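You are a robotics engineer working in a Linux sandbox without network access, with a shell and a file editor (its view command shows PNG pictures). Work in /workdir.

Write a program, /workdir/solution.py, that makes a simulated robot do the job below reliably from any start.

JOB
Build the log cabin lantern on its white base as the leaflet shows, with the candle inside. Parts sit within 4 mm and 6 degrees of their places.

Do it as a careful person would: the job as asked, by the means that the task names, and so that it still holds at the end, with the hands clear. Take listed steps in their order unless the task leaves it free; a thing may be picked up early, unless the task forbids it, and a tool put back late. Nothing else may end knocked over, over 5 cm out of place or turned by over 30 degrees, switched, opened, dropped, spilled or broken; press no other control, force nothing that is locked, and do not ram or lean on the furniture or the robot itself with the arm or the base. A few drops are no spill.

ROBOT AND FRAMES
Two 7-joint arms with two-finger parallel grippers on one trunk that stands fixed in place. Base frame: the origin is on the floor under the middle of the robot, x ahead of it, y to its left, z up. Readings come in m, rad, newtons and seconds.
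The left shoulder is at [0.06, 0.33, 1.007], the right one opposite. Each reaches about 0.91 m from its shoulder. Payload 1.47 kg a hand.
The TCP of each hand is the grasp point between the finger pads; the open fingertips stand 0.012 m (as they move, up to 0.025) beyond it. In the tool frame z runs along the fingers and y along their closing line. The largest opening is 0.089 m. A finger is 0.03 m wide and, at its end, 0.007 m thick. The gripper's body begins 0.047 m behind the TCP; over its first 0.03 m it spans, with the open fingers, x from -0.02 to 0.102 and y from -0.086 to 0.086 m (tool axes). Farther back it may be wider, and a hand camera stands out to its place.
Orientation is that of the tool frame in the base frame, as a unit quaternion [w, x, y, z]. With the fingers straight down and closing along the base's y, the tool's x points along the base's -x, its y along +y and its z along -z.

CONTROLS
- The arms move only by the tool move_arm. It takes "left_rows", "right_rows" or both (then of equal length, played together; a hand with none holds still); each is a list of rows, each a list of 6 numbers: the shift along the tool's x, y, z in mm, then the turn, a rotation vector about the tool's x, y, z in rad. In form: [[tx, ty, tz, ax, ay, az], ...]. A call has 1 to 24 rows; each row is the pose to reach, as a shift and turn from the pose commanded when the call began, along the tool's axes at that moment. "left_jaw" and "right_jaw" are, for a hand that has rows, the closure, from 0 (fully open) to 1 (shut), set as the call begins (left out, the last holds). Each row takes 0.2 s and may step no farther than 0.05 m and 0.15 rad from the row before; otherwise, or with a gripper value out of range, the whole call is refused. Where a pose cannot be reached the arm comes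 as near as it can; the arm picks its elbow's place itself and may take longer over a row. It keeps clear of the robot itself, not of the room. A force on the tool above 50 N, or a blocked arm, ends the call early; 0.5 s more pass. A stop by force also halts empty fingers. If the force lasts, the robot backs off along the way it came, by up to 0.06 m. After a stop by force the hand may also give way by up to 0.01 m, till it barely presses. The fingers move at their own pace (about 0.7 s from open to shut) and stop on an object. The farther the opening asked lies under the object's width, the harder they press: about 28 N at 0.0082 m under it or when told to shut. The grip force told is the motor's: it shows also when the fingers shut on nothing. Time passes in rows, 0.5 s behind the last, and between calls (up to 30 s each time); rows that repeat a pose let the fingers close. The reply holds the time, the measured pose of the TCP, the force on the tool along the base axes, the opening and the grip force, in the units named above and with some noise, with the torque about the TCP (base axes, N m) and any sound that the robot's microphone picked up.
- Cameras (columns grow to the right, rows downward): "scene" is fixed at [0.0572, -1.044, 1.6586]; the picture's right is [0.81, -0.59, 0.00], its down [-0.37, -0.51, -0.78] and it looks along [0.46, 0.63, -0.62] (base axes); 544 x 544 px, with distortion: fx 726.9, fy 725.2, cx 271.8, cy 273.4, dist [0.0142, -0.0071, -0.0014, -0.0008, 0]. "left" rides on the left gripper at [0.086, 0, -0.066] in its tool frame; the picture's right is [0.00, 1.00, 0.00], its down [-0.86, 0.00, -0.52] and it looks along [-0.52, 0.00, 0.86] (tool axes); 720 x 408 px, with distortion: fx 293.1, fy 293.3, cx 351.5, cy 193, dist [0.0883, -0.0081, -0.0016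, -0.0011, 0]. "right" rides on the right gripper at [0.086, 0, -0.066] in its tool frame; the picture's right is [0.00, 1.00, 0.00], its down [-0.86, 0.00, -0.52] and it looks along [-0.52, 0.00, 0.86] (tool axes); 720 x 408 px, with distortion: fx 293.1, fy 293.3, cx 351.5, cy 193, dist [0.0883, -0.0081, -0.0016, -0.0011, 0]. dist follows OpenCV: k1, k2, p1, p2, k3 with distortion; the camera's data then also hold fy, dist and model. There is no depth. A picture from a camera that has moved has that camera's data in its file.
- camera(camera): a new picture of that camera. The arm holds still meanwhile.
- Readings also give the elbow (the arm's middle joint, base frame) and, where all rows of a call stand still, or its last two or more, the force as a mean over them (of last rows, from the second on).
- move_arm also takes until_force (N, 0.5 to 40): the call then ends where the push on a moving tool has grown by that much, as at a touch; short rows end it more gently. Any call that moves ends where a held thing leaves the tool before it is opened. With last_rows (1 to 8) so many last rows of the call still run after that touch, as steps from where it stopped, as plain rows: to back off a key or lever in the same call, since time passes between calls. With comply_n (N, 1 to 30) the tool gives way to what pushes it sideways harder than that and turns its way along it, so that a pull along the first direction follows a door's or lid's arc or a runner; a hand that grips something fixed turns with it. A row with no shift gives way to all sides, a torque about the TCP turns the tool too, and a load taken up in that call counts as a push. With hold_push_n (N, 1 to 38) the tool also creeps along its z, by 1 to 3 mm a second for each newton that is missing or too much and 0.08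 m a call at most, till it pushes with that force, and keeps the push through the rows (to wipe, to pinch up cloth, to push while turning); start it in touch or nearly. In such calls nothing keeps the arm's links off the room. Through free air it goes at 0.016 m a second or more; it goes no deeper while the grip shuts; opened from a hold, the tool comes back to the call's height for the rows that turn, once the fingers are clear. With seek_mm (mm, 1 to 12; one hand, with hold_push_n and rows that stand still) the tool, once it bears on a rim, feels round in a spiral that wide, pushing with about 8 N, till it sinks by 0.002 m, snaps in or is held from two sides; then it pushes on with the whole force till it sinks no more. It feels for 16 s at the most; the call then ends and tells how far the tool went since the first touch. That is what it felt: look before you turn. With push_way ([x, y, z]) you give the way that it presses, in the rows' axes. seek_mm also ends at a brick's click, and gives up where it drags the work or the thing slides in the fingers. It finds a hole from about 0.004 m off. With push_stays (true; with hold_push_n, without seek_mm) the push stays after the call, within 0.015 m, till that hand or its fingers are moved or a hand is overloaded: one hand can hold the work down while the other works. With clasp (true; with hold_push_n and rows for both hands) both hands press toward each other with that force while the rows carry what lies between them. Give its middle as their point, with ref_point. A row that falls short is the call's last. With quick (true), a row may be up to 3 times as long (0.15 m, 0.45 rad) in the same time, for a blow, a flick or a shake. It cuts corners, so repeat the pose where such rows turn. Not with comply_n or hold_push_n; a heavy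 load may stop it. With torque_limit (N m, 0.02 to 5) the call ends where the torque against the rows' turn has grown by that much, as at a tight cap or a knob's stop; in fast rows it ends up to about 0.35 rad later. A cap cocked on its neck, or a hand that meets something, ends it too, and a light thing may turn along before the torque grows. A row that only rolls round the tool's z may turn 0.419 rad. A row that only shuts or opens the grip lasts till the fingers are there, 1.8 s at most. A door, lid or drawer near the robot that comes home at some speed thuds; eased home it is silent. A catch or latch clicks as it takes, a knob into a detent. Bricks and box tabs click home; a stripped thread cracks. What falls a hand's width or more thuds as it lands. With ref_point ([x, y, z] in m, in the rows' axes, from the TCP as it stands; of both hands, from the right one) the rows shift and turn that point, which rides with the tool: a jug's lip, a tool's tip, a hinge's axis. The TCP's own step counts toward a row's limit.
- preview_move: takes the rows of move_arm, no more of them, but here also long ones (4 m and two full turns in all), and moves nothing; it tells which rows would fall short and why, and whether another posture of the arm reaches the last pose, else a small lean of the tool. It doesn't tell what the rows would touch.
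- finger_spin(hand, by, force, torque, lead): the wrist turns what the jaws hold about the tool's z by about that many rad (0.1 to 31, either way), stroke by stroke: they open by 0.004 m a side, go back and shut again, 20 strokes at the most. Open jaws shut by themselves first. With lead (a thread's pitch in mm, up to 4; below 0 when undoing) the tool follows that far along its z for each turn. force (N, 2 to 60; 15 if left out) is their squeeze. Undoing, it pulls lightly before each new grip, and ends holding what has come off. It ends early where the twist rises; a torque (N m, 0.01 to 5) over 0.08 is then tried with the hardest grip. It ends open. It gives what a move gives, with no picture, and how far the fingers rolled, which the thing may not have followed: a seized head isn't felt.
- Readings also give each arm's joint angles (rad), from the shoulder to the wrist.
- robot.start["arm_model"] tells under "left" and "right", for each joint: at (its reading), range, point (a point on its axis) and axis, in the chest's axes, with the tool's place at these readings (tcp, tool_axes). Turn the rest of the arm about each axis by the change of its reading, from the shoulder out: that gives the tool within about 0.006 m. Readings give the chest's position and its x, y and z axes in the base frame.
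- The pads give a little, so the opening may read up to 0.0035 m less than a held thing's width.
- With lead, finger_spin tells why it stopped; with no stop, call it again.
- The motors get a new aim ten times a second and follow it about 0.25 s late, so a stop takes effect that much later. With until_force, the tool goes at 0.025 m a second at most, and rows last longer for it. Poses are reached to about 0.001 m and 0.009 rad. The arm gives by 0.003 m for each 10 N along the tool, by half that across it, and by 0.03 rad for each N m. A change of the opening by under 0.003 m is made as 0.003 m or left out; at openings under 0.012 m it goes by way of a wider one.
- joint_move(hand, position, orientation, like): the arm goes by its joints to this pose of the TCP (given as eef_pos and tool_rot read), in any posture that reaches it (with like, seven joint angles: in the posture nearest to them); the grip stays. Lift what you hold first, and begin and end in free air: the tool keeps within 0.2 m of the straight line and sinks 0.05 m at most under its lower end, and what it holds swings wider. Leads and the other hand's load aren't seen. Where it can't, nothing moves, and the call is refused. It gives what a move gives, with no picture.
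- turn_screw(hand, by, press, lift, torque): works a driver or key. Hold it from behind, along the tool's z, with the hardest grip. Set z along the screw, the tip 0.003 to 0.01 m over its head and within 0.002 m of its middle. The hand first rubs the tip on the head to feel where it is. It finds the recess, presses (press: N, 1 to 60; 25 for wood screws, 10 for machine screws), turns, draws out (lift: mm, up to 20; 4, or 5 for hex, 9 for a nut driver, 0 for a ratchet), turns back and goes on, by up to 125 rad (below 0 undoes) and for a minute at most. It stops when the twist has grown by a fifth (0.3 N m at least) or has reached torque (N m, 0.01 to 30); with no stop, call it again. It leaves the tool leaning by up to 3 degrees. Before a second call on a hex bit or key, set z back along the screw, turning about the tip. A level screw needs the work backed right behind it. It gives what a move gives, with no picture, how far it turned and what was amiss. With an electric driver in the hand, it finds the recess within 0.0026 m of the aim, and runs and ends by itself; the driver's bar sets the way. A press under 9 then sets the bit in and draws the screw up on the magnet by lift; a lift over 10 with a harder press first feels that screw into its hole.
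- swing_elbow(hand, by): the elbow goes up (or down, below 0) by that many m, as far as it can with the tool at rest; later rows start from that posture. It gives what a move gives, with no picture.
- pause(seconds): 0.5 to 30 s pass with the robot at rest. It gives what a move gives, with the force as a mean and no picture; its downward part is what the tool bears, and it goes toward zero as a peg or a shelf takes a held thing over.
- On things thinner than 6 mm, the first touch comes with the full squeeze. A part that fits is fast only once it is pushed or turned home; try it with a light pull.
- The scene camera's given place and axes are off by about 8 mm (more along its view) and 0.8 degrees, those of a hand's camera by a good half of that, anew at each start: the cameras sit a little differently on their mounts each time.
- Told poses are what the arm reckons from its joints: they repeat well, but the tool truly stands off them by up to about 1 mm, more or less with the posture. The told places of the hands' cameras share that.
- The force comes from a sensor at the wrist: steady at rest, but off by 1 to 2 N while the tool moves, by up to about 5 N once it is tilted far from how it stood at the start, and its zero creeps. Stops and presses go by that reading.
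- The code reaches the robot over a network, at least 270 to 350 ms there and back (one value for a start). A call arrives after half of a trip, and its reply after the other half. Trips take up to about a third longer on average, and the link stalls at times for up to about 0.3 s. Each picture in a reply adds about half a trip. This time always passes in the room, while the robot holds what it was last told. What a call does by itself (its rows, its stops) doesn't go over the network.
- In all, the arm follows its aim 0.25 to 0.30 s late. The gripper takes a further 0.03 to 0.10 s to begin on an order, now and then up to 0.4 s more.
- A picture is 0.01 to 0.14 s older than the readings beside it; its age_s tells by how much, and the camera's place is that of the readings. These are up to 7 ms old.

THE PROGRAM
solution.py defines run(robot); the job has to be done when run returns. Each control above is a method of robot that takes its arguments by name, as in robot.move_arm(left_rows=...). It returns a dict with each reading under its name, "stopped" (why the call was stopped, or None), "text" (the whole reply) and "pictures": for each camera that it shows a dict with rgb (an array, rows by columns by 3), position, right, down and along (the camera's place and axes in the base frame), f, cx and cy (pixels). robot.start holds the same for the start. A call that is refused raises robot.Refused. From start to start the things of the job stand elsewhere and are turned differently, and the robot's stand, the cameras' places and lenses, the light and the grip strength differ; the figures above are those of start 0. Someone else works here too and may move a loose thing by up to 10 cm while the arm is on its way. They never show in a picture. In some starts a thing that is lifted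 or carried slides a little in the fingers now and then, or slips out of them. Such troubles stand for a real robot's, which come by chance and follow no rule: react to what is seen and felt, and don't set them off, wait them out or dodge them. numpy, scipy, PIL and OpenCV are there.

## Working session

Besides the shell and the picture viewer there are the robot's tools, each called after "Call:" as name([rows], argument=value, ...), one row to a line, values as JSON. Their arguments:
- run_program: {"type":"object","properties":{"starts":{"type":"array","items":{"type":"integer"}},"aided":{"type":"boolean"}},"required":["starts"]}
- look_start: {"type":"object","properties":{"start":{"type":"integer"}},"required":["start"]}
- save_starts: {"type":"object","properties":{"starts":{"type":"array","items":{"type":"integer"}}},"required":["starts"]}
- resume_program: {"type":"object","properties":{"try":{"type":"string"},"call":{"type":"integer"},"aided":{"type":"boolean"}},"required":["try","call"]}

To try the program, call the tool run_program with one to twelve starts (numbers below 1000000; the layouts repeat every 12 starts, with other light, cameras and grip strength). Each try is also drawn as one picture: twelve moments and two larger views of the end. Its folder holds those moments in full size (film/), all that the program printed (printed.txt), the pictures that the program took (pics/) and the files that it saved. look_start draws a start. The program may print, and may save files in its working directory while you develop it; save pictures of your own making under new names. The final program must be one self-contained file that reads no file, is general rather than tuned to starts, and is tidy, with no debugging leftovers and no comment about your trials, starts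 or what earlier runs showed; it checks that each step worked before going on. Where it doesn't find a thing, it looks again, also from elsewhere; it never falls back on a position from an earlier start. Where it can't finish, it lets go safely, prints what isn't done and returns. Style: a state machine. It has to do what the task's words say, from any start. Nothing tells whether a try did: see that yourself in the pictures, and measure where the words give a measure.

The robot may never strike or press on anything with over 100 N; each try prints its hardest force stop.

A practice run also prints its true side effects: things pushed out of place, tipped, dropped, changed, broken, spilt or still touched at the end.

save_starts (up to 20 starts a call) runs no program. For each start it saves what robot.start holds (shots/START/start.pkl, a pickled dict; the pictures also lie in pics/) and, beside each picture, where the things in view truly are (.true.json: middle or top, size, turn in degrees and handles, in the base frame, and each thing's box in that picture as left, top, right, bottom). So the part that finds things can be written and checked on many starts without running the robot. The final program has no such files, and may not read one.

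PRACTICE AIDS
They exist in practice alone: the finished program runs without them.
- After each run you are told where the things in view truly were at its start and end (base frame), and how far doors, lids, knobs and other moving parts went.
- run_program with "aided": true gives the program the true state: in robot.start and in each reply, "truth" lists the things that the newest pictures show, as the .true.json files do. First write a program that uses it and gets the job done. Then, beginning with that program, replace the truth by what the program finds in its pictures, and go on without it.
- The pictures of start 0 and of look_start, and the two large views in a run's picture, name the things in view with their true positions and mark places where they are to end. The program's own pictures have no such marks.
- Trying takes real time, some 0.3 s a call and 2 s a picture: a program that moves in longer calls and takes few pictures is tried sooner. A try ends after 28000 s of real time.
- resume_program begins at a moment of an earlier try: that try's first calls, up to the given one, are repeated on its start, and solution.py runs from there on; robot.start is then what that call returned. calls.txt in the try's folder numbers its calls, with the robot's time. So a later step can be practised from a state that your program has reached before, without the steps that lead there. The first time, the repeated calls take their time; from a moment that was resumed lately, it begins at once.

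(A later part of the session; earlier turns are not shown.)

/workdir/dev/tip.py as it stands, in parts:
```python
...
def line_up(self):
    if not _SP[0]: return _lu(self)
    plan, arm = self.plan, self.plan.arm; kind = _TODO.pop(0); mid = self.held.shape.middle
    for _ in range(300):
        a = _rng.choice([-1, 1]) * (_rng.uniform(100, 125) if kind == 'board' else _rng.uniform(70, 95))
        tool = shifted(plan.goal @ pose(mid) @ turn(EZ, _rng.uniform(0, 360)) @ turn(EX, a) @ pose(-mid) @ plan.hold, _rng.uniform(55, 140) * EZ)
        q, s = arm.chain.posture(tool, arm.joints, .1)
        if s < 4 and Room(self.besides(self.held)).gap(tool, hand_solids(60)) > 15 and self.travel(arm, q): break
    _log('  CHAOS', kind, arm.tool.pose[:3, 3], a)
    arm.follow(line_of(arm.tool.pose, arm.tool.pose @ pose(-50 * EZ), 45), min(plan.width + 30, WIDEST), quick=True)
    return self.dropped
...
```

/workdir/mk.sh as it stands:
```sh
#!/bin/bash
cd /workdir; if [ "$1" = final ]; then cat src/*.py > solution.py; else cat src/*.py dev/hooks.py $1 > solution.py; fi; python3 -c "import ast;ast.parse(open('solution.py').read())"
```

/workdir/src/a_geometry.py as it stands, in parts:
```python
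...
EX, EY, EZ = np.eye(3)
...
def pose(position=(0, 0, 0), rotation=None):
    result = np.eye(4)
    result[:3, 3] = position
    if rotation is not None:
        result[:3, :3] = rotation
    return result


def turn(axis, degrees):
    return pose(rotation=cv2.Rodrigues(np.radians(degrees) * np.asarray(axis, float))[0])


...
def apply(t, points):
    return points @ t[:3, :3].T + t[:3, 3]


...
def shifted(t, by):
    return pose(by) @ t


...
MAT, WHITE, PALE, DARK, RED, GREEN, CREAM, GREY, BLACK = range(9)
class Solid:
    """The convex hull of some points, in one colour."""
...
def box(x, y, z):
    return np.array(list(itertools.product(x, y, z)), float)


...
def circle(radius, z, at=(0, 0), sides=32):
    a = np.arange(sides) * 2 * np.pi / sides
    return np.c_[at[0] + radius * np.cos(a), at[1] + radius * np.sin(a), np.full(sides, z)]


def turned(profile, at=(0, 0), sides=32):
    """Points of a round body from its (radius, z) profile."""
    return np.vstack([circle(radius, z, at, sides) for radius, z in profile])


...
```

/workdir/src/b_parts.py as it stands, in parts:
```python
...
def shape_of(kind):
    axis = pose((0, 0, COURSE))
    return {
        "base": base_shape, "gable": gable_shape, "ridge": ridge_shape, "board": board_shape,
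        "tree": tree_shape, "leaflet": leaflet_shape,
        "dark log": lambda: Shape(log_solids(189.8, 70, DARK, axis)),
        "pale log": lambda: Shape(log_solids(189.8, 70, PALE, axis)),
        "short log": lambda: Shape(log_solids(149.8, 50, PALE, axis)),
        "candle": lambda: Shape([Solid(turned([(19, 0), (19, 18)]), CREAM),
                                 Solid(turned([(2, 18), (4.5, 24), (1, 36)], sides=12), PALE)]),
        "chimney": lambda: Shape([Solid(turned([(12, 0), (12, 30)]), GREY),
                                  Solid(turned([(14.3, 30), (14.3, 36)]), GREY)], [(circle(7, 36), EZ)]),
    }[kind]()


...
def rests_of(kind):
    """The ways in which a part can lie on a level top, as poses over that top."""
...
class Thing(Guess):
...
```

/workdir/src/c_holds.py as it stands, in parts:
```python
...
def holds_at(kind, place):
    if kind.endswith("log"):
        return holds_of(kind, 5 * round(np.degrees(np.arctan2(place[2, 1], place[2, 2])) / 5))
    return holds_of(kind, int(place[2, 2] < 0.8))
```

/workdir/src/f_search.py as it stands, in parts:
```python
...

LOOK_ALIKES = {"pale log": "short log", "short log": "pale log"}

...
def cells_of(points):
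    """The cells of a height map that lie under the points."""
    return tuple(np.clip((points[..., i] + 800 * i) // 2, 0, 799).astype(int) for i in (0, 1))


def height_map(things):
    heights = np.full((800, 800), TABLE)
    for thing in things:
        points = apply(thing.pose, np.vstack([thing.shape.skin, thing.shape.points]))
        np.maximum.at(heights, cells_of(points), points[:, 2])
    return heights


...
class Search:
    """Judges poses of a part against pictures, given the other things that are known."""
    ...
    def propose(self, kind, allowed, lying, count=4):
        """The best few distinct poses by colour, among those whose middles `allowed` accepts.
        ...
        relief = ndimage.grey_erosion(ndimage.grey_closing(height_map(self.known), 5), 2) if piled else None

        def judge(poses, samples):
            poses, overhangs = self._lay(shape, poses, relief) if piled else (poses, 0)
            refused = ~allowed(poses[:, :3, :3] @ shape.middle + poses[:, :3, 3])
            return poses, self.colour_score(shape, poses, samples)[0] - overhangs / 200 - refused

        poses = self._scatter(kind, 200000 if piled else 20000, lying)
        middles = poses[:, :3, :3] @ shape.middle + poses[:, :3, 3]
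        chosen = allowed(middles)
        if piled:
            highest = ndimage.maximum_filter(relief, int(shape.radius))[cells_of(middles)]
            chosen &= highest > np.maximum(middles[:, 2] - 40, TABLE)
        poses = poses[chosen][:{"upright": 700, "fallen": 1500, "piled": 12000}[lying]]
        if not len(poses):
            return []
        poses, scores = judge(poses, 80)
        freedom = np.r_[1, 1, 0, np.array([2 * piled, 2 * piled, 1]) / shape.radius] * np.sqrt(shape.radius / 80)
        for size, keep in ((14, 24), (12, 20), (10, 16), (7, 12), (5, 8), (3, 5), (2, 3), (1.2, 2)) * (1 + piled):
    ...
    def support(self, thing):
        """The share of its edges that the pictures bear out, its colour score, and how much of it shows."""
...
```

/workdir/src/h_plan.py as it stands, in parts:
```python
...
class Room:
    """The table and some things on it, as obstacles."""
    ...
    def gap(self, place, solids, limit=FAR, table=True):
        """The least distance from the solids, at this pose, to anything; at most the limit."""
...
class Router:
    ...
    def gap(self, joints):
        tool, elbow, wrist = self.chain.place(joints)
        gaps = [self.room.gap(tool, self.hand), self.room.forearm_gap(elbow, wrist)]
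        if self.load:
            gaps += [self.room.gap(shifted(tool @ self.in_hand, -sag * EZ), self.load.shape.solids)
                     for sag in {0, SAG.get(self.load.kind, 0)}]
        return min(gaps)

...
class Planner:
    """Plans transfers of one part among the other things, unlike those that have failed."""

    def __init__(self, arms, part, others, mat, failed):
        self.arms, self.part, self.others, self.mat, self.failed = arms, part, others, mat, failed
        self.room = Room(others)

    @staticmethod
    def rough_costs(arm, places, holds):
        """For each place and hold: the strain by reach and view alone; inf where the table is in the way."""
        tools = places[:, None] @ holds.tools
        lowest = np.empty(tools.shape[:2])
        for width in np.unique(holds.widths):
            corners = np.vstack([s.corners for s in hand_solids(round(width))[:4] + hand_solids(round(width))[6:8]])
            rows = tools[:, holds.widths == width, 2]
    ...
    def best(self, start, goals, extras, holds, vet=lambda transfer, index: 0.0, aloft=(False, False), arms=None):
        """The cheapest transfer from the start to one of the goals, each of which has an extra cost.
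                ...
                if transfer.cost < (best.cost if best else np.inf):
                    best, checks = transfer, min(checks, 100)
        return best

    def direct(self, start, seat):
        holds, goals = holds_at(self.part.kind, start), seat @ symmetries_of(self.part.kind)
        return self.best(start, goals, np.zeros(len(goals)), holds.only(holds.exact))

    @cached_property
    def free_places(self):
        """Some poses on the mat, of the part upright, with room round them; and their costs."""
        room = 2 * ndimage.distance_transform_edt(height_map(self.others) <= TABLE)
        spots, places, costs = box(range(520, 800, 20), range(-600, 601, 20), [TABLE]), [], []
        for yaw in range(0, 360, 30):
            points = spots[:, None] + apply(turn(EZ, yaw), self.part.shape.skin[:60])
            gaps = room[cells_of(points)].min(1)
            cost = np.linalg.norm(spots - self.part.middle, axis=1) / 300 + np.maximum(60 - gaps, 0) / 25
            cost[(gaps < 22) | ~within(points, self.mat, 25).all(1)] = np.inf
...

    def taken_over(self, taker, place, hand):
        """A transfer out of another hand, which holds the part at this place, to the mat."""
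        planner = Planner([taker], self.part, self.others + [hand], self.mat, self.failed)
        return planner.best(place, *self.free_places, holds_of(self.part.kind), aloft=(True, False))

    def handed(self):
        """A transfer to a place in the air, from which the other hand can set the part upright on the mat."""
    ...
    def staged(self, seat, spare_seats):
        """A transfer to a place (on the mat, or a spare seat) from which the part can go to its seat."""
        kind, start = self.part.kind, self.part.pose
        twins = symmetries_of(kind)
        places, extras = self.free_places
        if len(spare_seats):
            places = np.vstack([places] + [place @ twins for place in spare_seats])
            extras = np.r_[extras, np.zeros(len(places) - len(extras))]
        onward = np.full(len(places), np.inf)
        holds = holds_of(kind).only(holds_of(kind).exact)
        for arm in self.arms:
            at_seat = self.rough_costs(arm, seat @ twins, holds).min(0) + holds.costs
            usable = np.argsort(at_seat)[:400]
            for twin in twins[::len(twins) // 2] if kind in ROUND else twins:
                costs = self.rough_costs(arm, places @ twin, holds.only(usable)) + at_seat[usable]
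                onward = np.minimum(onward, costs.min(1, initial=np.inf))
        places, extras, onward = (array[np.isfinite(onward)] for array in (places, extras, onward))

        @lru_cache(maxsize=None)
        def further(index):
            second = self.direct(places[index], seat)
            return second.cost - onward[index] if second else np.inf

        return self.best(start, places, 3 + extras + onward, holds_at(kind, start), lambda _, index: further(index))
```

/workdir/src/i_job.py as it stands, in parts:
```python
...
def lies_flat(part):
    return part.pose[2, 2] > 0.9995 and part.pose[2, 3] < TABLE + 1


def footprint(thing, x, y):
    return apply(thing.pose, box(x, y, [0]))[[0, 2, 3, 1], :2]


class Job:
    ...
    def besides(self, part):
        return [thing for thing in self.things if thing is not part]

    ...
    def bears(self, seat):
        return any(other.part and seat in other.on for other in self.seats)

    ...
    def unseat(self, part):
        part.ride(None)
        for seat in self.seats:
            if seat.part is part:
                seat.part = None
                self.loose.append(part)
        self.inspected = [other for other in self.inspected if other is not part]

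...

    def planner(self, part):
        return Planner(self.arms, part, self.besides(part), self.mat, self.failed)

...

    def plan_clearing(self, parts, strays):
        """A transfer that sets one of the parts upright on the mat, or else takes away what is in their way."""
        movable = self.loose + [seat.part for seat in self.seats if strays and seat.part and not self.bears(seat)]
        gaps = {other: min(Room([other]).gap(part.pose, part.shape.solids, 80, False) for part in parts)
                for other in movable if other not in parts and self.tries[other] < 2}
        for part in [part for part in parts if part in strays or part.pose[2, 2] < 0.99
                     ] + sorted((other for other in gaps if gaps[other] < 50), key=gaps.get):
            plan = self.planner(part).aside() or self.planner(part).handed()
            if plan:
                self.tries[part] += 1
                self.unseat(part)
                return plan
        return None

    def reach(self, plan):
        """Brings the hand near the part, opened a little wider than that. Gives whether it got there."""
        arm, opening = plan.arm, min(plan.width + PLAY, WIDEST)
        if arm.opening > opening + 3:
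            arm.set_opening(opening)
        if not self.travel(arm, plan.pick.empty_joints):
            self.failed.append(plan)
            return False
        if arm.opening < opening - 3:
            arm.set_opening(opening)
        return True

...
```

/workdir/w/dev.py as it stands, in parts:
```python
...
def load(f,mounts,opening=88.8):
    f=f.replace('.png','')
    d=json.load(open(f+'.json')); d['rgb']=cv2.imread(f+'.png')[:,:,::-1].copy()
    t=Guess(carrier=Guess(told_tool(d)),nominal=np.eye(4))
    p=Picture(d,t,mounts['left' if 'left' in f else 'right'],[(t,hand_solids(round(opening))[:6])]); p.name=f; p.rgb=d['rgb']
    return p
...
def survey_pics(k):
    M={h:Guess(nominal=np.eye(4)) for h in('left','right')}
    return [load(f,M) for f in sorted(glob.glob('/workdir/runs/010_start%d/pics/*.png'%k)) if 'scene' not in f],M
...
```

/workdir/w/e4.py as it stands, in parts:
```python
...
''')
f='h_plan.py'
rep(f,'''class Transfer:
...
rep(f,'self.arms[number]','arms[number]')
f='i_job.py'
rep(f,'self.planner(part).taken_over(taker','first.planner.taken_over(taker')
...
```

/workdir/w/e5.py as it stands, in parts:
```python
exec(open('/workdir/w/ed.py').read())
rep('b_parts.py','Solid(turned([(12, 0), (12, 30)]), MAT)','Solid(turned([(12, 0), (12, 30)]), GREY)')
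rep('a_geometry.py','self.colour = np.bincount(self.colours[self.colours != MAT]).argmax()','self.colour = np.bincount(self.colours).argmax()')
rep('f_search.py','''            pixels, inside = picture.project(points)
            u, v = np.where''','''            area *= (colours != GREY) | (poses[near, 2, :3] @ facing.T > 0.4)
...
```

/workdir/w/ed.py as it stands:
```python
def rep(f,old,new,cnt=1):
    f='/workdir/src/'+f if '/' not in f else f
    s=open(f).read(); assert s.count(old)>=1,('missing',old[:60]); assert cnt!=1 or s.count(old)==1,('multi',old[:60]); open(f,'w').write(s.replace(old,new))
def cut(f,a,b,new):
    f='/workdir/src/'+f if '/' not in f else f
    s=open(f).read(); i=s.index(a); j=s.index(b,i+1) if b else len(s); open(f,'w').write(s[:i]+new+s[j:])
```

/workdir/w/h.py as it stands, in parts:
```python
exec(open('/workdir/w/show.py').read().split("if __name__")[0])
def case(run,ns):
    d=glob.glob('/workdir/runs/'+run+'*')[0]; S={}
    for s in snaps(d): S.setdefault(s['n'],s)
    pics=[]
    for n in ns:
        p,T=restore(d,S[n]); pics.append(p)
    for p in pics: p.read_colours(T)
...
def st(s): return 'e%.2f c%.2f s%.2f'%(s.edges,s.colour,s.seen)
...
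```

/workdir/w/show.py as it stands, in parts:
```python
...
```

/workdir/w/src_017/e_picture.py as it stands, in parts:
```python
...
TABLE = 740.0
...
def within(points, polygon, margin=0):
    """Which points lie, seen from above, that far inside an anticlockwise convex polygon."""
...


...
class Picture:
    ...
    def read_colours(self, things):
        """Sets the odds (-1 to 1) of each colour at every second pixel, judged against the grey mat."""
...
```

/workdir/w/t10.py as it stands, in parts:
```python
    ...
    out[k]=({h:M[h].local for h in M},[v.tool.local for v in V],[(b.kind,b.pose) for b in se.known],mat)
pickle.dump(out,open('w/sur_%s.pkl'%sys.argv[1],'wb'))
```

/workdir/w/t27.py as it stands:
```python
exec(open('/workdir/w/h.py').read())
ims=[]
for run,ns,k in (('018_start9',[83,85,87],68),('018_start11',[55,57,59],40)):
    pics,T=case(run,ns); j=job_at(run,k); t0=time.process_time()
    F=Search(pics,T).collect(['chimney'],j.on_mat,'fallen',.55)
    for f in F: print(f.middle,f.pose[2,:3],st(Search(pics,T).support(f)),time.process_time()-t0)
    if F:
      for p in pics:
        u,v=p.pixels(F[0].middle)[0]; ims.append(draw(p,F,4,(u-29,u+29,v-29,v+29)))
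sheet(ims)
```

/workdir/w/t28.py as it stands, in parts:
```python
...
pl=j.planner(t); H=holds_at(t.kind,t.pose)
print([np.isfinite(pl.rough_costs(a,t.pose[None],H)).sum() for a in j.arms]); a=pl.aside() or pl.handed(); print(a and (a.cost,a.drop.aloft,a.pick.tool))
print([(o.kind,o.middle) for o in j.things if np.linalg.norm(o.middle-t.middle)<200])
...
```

```bash
cd /workdir && cat > w/e6.py <<'EOF'
exec(open('/workdir/w/ed.py').read())
f='h_plan.py'
cut(f,'    @cached_property\n    def free_places','    def taken_over(','''    def free_places(self, rest, near):
        """Some poses on the mat, of the part lying like this, with room round them; and their costs."""
        room = 2 * ndimage.distance_transform_edt(height_map(self.others) <= TABLE)
        spots, places, costs = box(range(520, 800, 20), range(-600, 601, 20), [TABLE]), [], []
        for yaw in range(0, 360, 30):
            lying = turn(EZ, yaw) @ rest
            points = spots[:, None] + apply(lying, self.part.shape.skin[:60])
            gaps = room[cells_of(points)].min(1)
            cost = np.linalg.norm(spots - near, axis=1) / 300 + np.maximum(60 - gaps, 0) / 25
            cost[(gaps < 22) | ~within(points, self.mat, 25).all(1)] = np.inf
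            if self.shun is not None:
                cost += 3 * (np.linalg.norm(spots - self.shun, axis=1) < 220)
            for _ in range(6):
                if np.isfinite(cost.min()):
                    places.append(shifted(lying, spots[cost.argmin()]))
                    costs.append(cost.min())
                    cost[np.linalg.norm(spots - spots[cost.argmin()], axis=1) < 70] = np.inf
        return np.array(places).reshape(-1, 4, 4), np.array(costs)

    @cached_property
    def upright_places(self):
        return self.free_places(np.eye(4), self.part.middle)

    def aside(self):
        """A transfer that sets the part upright on a free place of the mat."""
        return self.best(self.part.pose, *self.upright_places, holds_at(self.part.kind, self.part.pose))

    def nearer(self):
        """A transfer that lays the part, as it lies now, where it is easier to reach."""
        start, rests = self.part.pose, rests_of(self.part.kind)
        rest = rests[np.argmax(rests[:, 2, :3] @ start[2, :3])]
        places, extras = self.free_places(rest, (600, start[1, 3], TABLE))
        return self.best(start, places, 3 * extras, holds_at(self.part.kind, start))

''')
rep(f,'*self.free_places, holds_of','*self.upright_places, holds_of')
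rep(f,'places, extras = self.free_places\n','places, extras = self.upright_places\n')
rep(f,'''    """Plans transfers of one part among the other things, unlike those that have failed."""

    def __init__(self, arms, part, others, mat, failed):''','''    """Plans transfers of one part among the other things, unlike those that have failed.

    The part is not laid down near the point `shun`.
    """

    def __init__(self, arms, part, others, mat, failed, shun=None):''')
rep(f,'''        self.room = Room(others)

    @static''','''        self.room, self.shun = Room(others), shun

    @static''')
f='i_job.py'
rep(f,'''    def planner(self, part):
        return Planner(self.arms, part, self.besides(part), self.mat, self.failed)''','''    def planner(self, part, shun=None):
        return Planner(self.arms, part, self.besides(part), self.mat, self.failed, shun)''')
cut(f,'    def plan_clearing(','    def reach(','''    def plan_clearing(self, parts, strays):
        """A transfer that makes one of the parts easier to take, or else takes away what is in their way."""
        movable = self.loose + [seat.part for seat in self.seats if strays and seat.part and not self.bears(seat)]
        gaps = {other: min(Room([other]).gap(part.pose, part.shape.solids, 110, False) for part in parts)
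                for other in movable if other not in parts and not self.tries[other]}
        awkward = [part for part in parts if (part in strays or not lies_flat(part)) and self.tries[part] < 3]
        for part in awkward + sorted((other for other in gaps if gaps[other] < 100), key=gaps.get):
            planner = self.planner(part, None if part in parts else parts[0].middle)
            plan = planner.aside() or planner.handed() or planner.nearer()
            if plan:
                self.tries[part] += 1
                self.unseat(part)
                return plan
        return None

''')
EOF
python3 w/e6.py; sed -i 's/a=pl.aside() or pl.handed(); print(a and (a.cost,a.drop.aloft,a.pick.tool))/a=pl.aside() or pl.handed() or pl.nearer(); print(a and (a.cost,a.drop.aloft,a.goal)); t.put(a.goal); print(j.planner(t).aside().cost); exit()/' w/t28.py; OMP_NUM_THREADS=1 python3 w/t28.py; cat > w/t10b.py <<'EOF'
exec(open('/workdir/w/t10.py').read().replace("pickle.dump(out","#"))
EOF
export OMP_NUM_THREADS=1; (python3 w/t10b.py 12 13 14 15 16 17 > w/o1.txt 2>&1 & python3 w/t10b.py 18 19 20 21 22 23 > w/o2.txt 2>&1; wait); cut -c1-90 w/o1.txt w/o2.txt
```

```text
tree [ 851.58 -503.47  757.79] [-0.58 -0.79 -0.2 ]
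[0, 22]
(4.429179067668077, False, array([[   0.99,    0.12,    0.1 ,  556.84],
       [   0.12,   -0.18,   -0.98, -548.32],
       [  -0.1 ,    0.98,   -0.2 ,  765.38],
       [   0.  ,    0.  ,    0.  ,    1.  ]]))
5.1211411807166405
12 t2.8 left 1 left 0 [] maxerr 1.8 t14.9 [-0.1 -0.  -0.6 -0.3 -0.   0. ] [ 0.3  0.4 -1.9 
13 t2.9 left 4 left 1 left 1 left 1 left 1 ['tree'] maxerr 1.7 t19.9 [-0.   0.1 -0.3  0.2 
14 t2.7 left 4 left 0 [] maxerr 1.5 t15.1 [ 0.1  0.  -0.6  0.7  0.3  0.1] [ 0.3  0.2 -1.4 
15 t2.7 left 2 left 1 left 1 left 0 [] maxerr 1.7 t18.5 [-0.1 -0.  -0.1 -0.1  0.2  0. ] [ 
16 t2.9 left 6 left 0 [] maxerr 1.8 t17.4 [-0.  -0.1 -0.8 -0.3 -0.5 -0.5] [ 0.4  0.3 -1.5 
17 t3.0 left 3 left 1 left 0 [] maxerr 1.5 t16.9 [-0.   0.1 -0.7 -0.1 -0.2 -0.1] [ 0.3  0.
18 t3.0 left 3 left 0 [] maxerr 1.2 t16.3 [-0.   0.2  0.2 -0.5 -0.   0.6] [ 0.3  0.3 -1.4 
19 t2.5 left 4 left 0 [] maxerr 1.9 t18.0 [ 0.  -0.1 -0.3  0.1  0.2 -0. ] [ 0.1  0.1 -1.2 
20 t2.8 left 2 left 1 left 0 [] maxerr 1.5 t17.0 [-0.   0.  -0.6  0.4 -0.   0.1] [ 0.2  0.
21 t2.9 left 4 left 2 left 1 left 1 left 1 ['chimney'] maxerr 1.2 t19.9 [-0.  -0.1 -0.7 -0
22 t2.4 left 2 left 0 [] maxerr 1.3 t16.2 [ 0.1  0.  -0.8  0.5 -0.2 -0.2] [ 0.2  0.2 -1.2 
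23 t2.9 left 2 left 0 [] maxerr 1.2 t15.6 [ 0.  -0.  -0.7 -0.4 -0.1  0. ] [-0.   0.2 -1.1 
```

```bash
cd /workdir && cat > w/t29.py <<'EOF'
exec(open('/workdir/w/h.py').read())
S=pickle.load(open('w/layouts.pkl','rb')); sur={**pickle.load(open('w/sur_12.pkl','rb')),**pickle.load(open('w/sur_18.pkl','rb'))}
for k in range(12,24):
    Mo,tools,things,mat=sur[k]; V,M=survey_pics(k)
    for h in M: M[h].local=Mo[h]
    for v,t in zip(V,tools): v.tool.local=t
    T=[Thing(*a) for a in things]; c=[t for t in T if t.kind=='chimney']
    if not c: print(k,'none'); continue
    c=c[0]; T.remove(c)
    for v in V: v.read_colours([])
    se=Search(V,T); out=[]
    for r in range(6):
        P_=se.propose('chimney',lambda p:within(p,mat),'upright',3); d=[np.linalg.norm(p[:3,3]-c.pose[:3,3]) for p in P_]; out.append('%d:%.0f'%(np.argmin(d),min(d)) if d else '-')
    print(k,st(se.support(c)),*out)
EOF
OMP_NUM_THREADS=1 python3 w/t29.py
```

```text
12 e0.75 c0.64 s2.02 0:4 0:2 0:1 0:5 0:3 0:6
13 none
14 e0.72 c0.59 s1.06 0:420 2:418 0:423 2:2 2:420 0:1
15 e0.80 c0.64 s2.21 1:582 2:575 2:581 1:579 1:584 1:580
16 e0.77 c0.62 s2.62 0:2 0:622 0:2 0:623 2:633 2:2
17 e0.73 c0.64 s2.29 2:527 2:529 1:524 2:525 1:523 2:526
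18 e0.75 c0.62 s2.01 2:544 1:544 2:551 2:546 0:547 2:547
19 e0.74 c0.66 s3.00 1:7 0:1 0:1 0:0 0:2 0:2
20 e0.65 c0.66 s2.69 2:472 1:476 1:476 1:474 1:478 0:478
21 e0.76 c0.62 s2.00 0:668 0:670 2:664 0:671 0:675 0:668
22 e0.73 c0.62 s1.19 2:1 0:1 0:1 2:6 2:2 2:1
23 e0.66 c0.64 s2.00 2:544 1:543 2:543 2:539 2:548 2:537
```

```bash
cd /workdir && python3 - <<'EOF'
exec(open('/workdir/w/ed.py').read())
rep('/workdir/w/t29.py',"lambda p:within(p,mat)","lambda p:within(p,mat)&~within(p,footprint(T[1],(12,400),(-215,215)))")
rep('/workdir/w/t29.py',"*out)","*out,[(p[:2,3].round(),st(se.support(Thing('chimney',p)))) for p in P_[:2]])")
EOF
OMP_NUM_THREADS=1 python3 w/t29.py | sed 's/array//g'
```

```text
12 e0.75 c0.64 s2.02 0:4 0:2 0:1 0:5 0:3 0:6 [(([836., 420.]), 'e0.11 c0.49 s2.00'), (([822., 415.]), 'e0.19 c0.34 s1.62')]
13 none
14 e0.72 c0.59 s1.06 2:3 0:3 2:2 1:3 0:1 2:2 [(([1013.,   38.]), 'e0.09 c0.58 s1.00'), (([994.,  35.]), 'e0.06 c0.59 s1.01')]
15 e0.80 c0.64 s2.21 2:1 2:3 2:3 2:2 2:2 2:1 [(([ 998., -174.]), 'e0.06 c0.75 s1.00'), (([ 986., -175.]), 'e0.02 c0.65 s1.02')]
16 e0.77 c0.62 s2.62 2:2 1:623 0:2 2:624 2:641 1:659 [(([1166., -200.]), 'e0.08 c0.55 s0.69'), (([1164., -129.]), 'e0.09 c0.57 s0.74')]
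17 e0.73 c0.64 s2.29 2:2 1:6 2:2 2:2 0:2 2:1 [(([1001.,  -66.]), 'e0.08 c0.64 s1.05'), (([1016.,  -63.]), 'e0.04 c0.66 s0.46')]
18 e0.75 c0.62 s2.01 0:1 0:2 0:5 0:1 0:1 0:2 [(([776., 393.]), 'e0.38 c0.66 s2.01'), (([ 971., -140.]), 'e0.03 c0.61 s1.32')]
19 e0.74 c0.66 s3.00 1:7 0:1 0:1 0:0 0:2 0:2 [(([883., 357.]), 'e0.39 c0.67 s3.00'), (([879., 371.]), 'e0.14 c0.26 s3.00')]
20 e0.65 c0.66 s2.69 1:3 2:484 1:485 1:3 2:5 2:1 [(([1037.,  -27.]), 'e0.07 c0.72 s1.00'), (([1055.,  -26.]), 'e0.07 c0.66 s1.00')]
21 e0.76 c0.62 s2.00 0:670 1:672 0:669 0:668 0:675 0:669 [(([1013., -194.]), 'e0.04 c0.86 s1.00'), (([1031., -195.]), 'e0.02 c0.86 s1.00')]
22 e0.73 c0.62 s1.19 0:3 0:1 0:3 0:1 0:1 0:1 [(([791., 421.]), 'e0.52 c0.64 s1.09'), (([1017.,  -83.]), 'e0.05 c0.38 s0.85')]
23 e0.66 c0.64 s2.00 1:1 2:1 2:551 2:2 2:5 2:2 [(([1024., -142.]), 'e0.09 c0.70 s1.01'), (([1011., -140.]), 'e0.06 c0.63 s1.18')]
```

```bash
cd /workdir && python3 - <<'EOF'
exec(open('/workdir/w/ed.py').read())
rep('b_parts.py','''Solid(turned([(14.3, 30), (14.3, 36)]), GREY)], [(circle(7, 36), EZ)]),''','''Solid(turned([(14.3, 30), (14.3, 36)]), GREY),
                                  Solid(turned([(7, 35), (7, 36.3)]), BLACK)]),''')
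rep('f_search.py','''            refused = ~allowed(poses[:, :3, :3] @ shape.middle + poses[:, :3, 3])
''','''            middles = poses[:, :3, :3] @ shape.middle + poses[:, :3, 3]
            refused = ~allowed(middles) | (middles[:, 0] > FARTHEST)
''')
rep('f_search.py','''        chosen = allowed(middles)
''','''        chosen = allowed(middles) & (middles[:, 0] < FARTHEST)
''')
rep('f_search.py','''LOOK_ALIKES =''','''FARTHEST = 965  # no hand reaches a part whose middle lies farther ahead
LOOK_ALIKES =''')
EOF
OMP_NUM_THREADS=1 python3 w/t29.py | sed 's/array//g' | cut -c1-110;  OMP_NUM_THREADS=1 python3 w/t27.py
```

```text
12 e0.75 c0.68 s2.00 0:2 0:1 0:1 0:1 0:1 0:1 [(([835., 413.]), 'e0.48 c0.65 s2.00'), (([814., 417.]), 'e0.11 c
13 none
14 e0.72 c0.54 s1.02 0:2 0:1 0:1 0:0 0:1 0:1 [(([803., 422.]), 'e0.66 c0.58 s1.00')]
15 e0.80 c0.73 s2.25 0:1 0:2 0:1 0:1 0:1 0:1 [(([739., 382.]), 'e0.70 c0.72 s2.28')]
16 e0.77 c0.63 s2.42 0:2 0:1 0:3 0:4 0:1 0:1 [(([736., 370.]), 'e0.45 c0.64 s2.57'), (([739., 383.]), 'e0.14 c
17 e0.73 c0.61 s2.41 0:0 0:0 0:1 0:0 0:1 0:1 [(([761., 415.]), 'e0.53 c0.69 s2.35'), (([780., 423.]), 'e0.17 c
18 e0.75 c0.70 s2.00 0:1 0:1 0:3 0:0 0:1 0:2 [(([774., 390.]), 'e0.35 c0.63 s2.05'), (([775., 407.]), 'e0.06 c
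19 e0.74 c0.54 s3.00 0:1 0:0 0:1 0:1 0:1 0:1 [(([882., 358.]), 'e0.71 c0.56 s3.00')]
20 e0.64 c0.53 s2.86 0:2 0:2 0:1 0:1 0:2 0:2 [(([791., 400.]), 'e0.34 c0.52 s2.68'), (([782., 412.]), 'e0.07 c
21 e0.76 c0.65 s2.00 0:1 0:2 0:2 0:2 0:0 0:1 [(([736., 413.]), 'e0.53 c0.67 s2.00')]
22 e0.73 c0.62 s1.14 0:2 0:1 0:1 0:3 0:1 0:1 [(([793., 419.]), 'e0.36 c0.61 s1.19'), (([794., 431.]), 'e0.09 c
23 e0.66 c0.62 s2.00 0:1 0:1 0:1 0:2 0:2 0:3 [(([836., 386.]), 'e0.17 c0.52 s2.00'), (([839., 368.]), 'e0.05 c
[754.52 368.28 752.59] [0.88 0.46 0.11] e0.70 c0.72 s3.00 0.583583353
[749.06 462.69 752.82] [-0.3  -0.95  0.14] e0.65 c0.79 s3.00 0.5495952140000002
```

```bash
cd /workdir && sed -i "s/_TODO = list(_rng.permutation(\[.*\]))/_TODO = list(_rng.permutation(['gable', 'ridge', 'board'])) + list(_rng.permutation(['short log', 'chimney', 'tree', 'gable']))/; s/-50 \* EZ), 45), min(plan.width + 30, WIDEST), quick=True)/-50 * EZ), 9), min(plan.width + 30, WIDEST))/" dev/tip.py && ./mk.sh dev/tip.py
```

```text
(no output)
```

Call:
run_program(starts=[9,10,11,1])

```text
start 9: the program ran to its end; ended at 438 s after 184 calls; force stops 0; side effects: none; picture: runs/019_start9/film.png
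truly, at the start (base frame, m): cabin base middle [0.716, -0.047, 0.755], turned -91.0 degrees; battery candle middle [0.528, 0.092, 0.758], turned -77.0 degrees; long dark log middle [0.645, 0.228, 0.751], turned -93.0 degrees; long dark log middle [0.897, 0.22, 0.751], turned -85.0 degrees; short log middle [0.617, -0.24, 0.751], turned 4.0 degrees; short log middle [0.59, -0.301, 0.751], turned -2.0 degrees; long pale log middle [0.519, 0.258, 0.751], turned -96.0 degrees; long pale log middle [0.697, 0.235, 0.751], turned -90.0 degrees; short log middle [0.59, -0.353, 0.751], turned -4.0 degrees; short log middle [0.611, -0.407, 0.751], turned 2.0 degrees; long pale log middle [0.586, 0.256, 0.751], turned -85.0 degrees; long pale log middle [0.792, 0.222, 0.751], turned -72.0 degrees; gable middle [0.596, 0.418, 0.773], turned 22.0 degrees; gable middle [0.788, -0.5, 0.773], turned -26.0 degrees; ridge beam middle [0.86, -0.292, 0.76], turned -90.0 degrees; roof board middle [0.57, -0.054, 0.751], turned -89.0 degrees
truly, at the end (base frame, m): cabin base middle [0.716, -0.047, 0.755], turned -91.0 degrees; battery candle middle [0.528, 0.092, 0.758], turned -77.0 degrees; long dark log middle [0.645, 0.228, 0.751], turned -93.0 degrees; long dark log middle [0.897, 0.22, 0.751], turned -85.0 degrees; short log middle [0.617, -0.24, 0.751], turned 4.0 degrees; short log middle [0.59, -0.301, 0.751], turned -2.0 degrees; long pale log middle [0.519, 0.258, 0.751], turned -96.0 degrees; long pale log middle [0.697, 0.235, 0.751], turned -90.0 degrees; short log middle [0.603, 0.481, 0.751], turned 0.0 degrees; short log middle [0.611, -0.407, 0.751], turned 2.0 degrees; long pale log middle [0.586, 0.256, 0.751], turned -85.0 degrees; long pale log middle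 [0.792, 0.222, 0.751], turned -72.0 degrees; gable middle [0.639, -0.6, 0.773], turned -150.0 degrees; gable middle [0.788, -0.495, 0.773], turned -24.0 degrees; ridge beam middle [0.789, -0.531, 0.749], turned -31.0 degrees; roof board middle [0.57, -0.054, 0.751], turned -89.0 degrees
Stopped: no plan
Not in place: candle, dark log, dark log, short log, short log, pale log, pale log, short log, short log, pale log, pale log, gable, gable, ridge, board, board, tree, tree, chimney

start 10: the program ran to its end; ended at 216 s after 85 calls; force stops 0; side effects: none; picture: runs/019_start10/film.png
truly, at the start (base frame, m): cabin base middle [0.707, -0.03, 0.755], turned -90.0 degrees; battery candle middle [0.521, 0.09, 0.758], turned -88.0 degrees; long dark log middle [0.657, 0.231, 0.751], turned -89.0 degrees; long dark log middle [0.803, 0.232, 0.751], turned -84.0 degrees; short log middle [0.606, -0.229, 0.751], turned -8.0 degrees; short log middle [0.59, -0.286, 0.751], turned -5.0 degrees; long pale log middle [0.538, 0.226, 0.751], turned -96.0 degrees; long pale log middle [0.697, 0.235, 0.751], turned -90.0 degrees; short log middle [0.602, -0.364, 0.751], turned -2.0 degrees; short log middle [0.603, -0.412, 0.751], turned -2.0 degrees; long pale log middle [0.59, 0.238, 0.751], turned -89.0 degrees; long pale log middle [0.751, 0.235, 0.751], turned -90.0 degrees; gable middle [0.598, 0.402, 0.773], turned -23.0 degrees; gable middle [0.749, -0.511, 0.773], turned 11.0 degrees; ridge beam middle [0.877, -0.289, 0.76], turned -67.0 degrees; roof board middle [0.557, -0.082, 0.751], turned -91.0 degrees
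truly, at the end (base frame, m): cabin base middle [0.707, -0.03, 0.755], turned -90.0 degrees; long dark log middle [0.658, 0.231, 0.751], turned -89.0 degrees; long dark log middle [0.803, 0.232, 0.751], turned -84.0 degrees; short log middle [0.606, -0.229, 0.751], turned -8.0 degrees; short log middle [0.59, -0.286, 0.751], turned -5.0 degrees; long pale log middle [0.538, 0.226, 0.751], turned -96.0 degrees; long pale log middle [0.698, 0.23, 0.751], turned -91.0 degrees; short log middle [0.602, -0.364, 0.751], turned -2.0 degrees; short log middle [0.603, -0.412, 0.751], turned -2.0 degrees; long pale log middle [0.59, 0.238, 0.751], turned -89.0 degrees; long pale log middle [0.751, 0.235, 0.751], turned -90.0 degrees; gable middle [0.781, -0.6, 0.773], turned 0.0 degrees; gable middle [0.749, -0.511, 0.773], turned 11.0 degrees; ridge beam middle [0.877, -0.289, 0.76], turned -67.0 degrees; roof board middle [0.557, -0.082, 0.751], turned -91.0 degrees; roof board middle [0.751, -0.354, 0.751], turned -85.0 degrees
ack (most recent call last):
  File "solution.py", line 2332, in run
    try: job.run()
         ~~~~~~~^^
  File "solution.py", line 1661, in run
    state = state()
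  File "solution.py", line 2265, in g
    _log('  plan', p.part.kind, p.part.pose[:3, 3], 'final' if self.final else 'HAND' if p.drop.aloft else 'STAGE', p.goal[:3, 3], p.arm.name, 'z', np.round(10 * p.pick.tool[:3, 2]), np.round(10 * p.drop.tool[:3, 2]), 'w', p.width, 'at', p.hold[:3, 3], 'cost %.1f cpu %.1f' % (p.cost, _tm.process_time() - t0))
                   ^^^^^^
AttributeError: 'NoneType' object has no attribute 'part'

start 11: the program ran to its end; ended at 777 s after 338 calls; force stops 0; side effects: none; picture: runs/019_start11/film.png
truly, at the start (base frame, m): cabin base middle [0.712, -0.053, 0.755], turned -89.0 degrees; battery candle middle [0.563, 0.076, 0.758], turned -105.0 degrees; long dark log middle [0.648, 0.263, 0.751], turned -94.0 degrees; long dark log middle [0.828, 0.234, 0.751], turned -75.0 degrees; short log middle [0.6, -0.233, 0.751], turned 1.0 degrees; short log middle [0.586, -0.288, 0.751], turned 10.0 degrees; long pale log middle [0.531, 0.224, 0.751], turned -82.0 degrees; long pale log middle [0.707, 0.24, 0.751], turned -87.0 degrees; short log middle [0.605, -0.348, 0.751], turned 4.0 degrees; short log middle [0.58, -0.398, 0.751], turned 5.0 degrees; long pale log middle [0.6, 0.24, 0.751], turned -90.0 degrees; long pale log middle [0.751, 0.235, 0.751], turned -90.0 degrees; gable middle [0.63, 0.399, 0.773], turned -6.0 degrees; gable middle [0.75, -0.506, 0.773], turned -16.0 degrees; ridge beam middle [0.854, -0.336, 0.76], turned -88.0 degrees; roof board middle [0.544, -0.078, 0.751], turned -88.0 degrees
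truly, at the end (base frame, m): 
Not in place: candle, dark log, dark log, short log, short log, pale log, pale log, short log, short log, pale log, pale log, gable, gable, ridge, board, board, tree, tree, chimney

start 1: the program ran to its end; ended at 775 s after 302 calls; force stops 0; side effects: cab chimney on the floor; picture: runs/019_start1/film.png
truly, at the start (base frame, m): cabin base middle [0.712, -0.046, 0.755], turned -88.0 degrees; battery candle middle [0.528, 0.075, 0.758], turned -75.0 degrees; long dark log middle [0.637, 0.249, 0.751], turned -86.0 degrees; long dark log middle [0.81, 0.249, 0.751], turned -88.0 degrees; short log middle [0.592, -0.239, 0.751], turned -6.0 degrees; short log middle [0.579, -0.299, 0.751], turned 5.0 degrees; long pale log middle [0.539, 0.228, 0.751], turned -97.0 degrees; long pale log middle [0.697, 0.219, 0.751], turned -86.0 degrees; short log middle [0.589, -0.354, 0.751], turned 1.0 degrees; short log middle [0.595, -0.401, 0.751], turned -4.0 degrees; long pale log middle [0.589, 0.235, 0.751], turned -90.0 degrees; long pale log middle [0.75, 0.236, 0.751], turned -94.0 degrees; gable middle [0.642, 0.386, 0.773], turned 0.0 degrees; gable middle [0.803, -0.509, 0.773], turned -20.0 degrees; ridge beam middle [0.886, -0.344, 0.76], turned -106.0 degrees; roof board middle [0.548, -0.078, 0.751], turned -93.0 degrees
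truly, at the end (base frame, m): cabin base middle [0.712, -0.046, 0.755], turned -88.0 degrees; battery candle middle [0.528, 0.075, 0.758], turned -75.0 degrees; long dark log middle [0.637, 0.249, 0.751], turned -86.0 degrees; long dark log middle [0.81, 0.249, 0.751], turned -88.0 degrees; short log middle [0.592, -0.239, 0.751], turned -6.0 degrees; short log middle [0.579, -0.299, 0.751], turned 5.0 degrees; long pale log middle [0.539, 0.228, 0.751], turned -97.0 degrees; long pale log middle [0.697, 0.219, 0.751], turned -86.0 degrees; short log middle [0.589, -0.354, 0.751], turned 1.0 degrees; short log middle [0.759, -0.606, 0.751], turned 106.0 degrees; long pale log middle [0.589, 0.235, 0.751], turned -90.0 degrees; long pale log middle [0.75, 0.236, 0.751], turned -94.0 degrees; gable middle [0.655, 0.48, 0.764], turned -2.0 degrees; gable middle [0.78, 0.54, 0.773], turned -180.0 degrees; ridge beam middle [0.646, 0.514, 0.749], turned -1.0 degrees; roof board middle [0.548, -0.078, 0.751], turned -93.0 degrees
Stopped: not found: gable, ridge, chimney
Not in place: candle, dark log, dark log, short log, short log, pale log, pale log, short log, short log, pale log, pale log, gable, gable, ridge, board, board, tree, tree, chimney
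```

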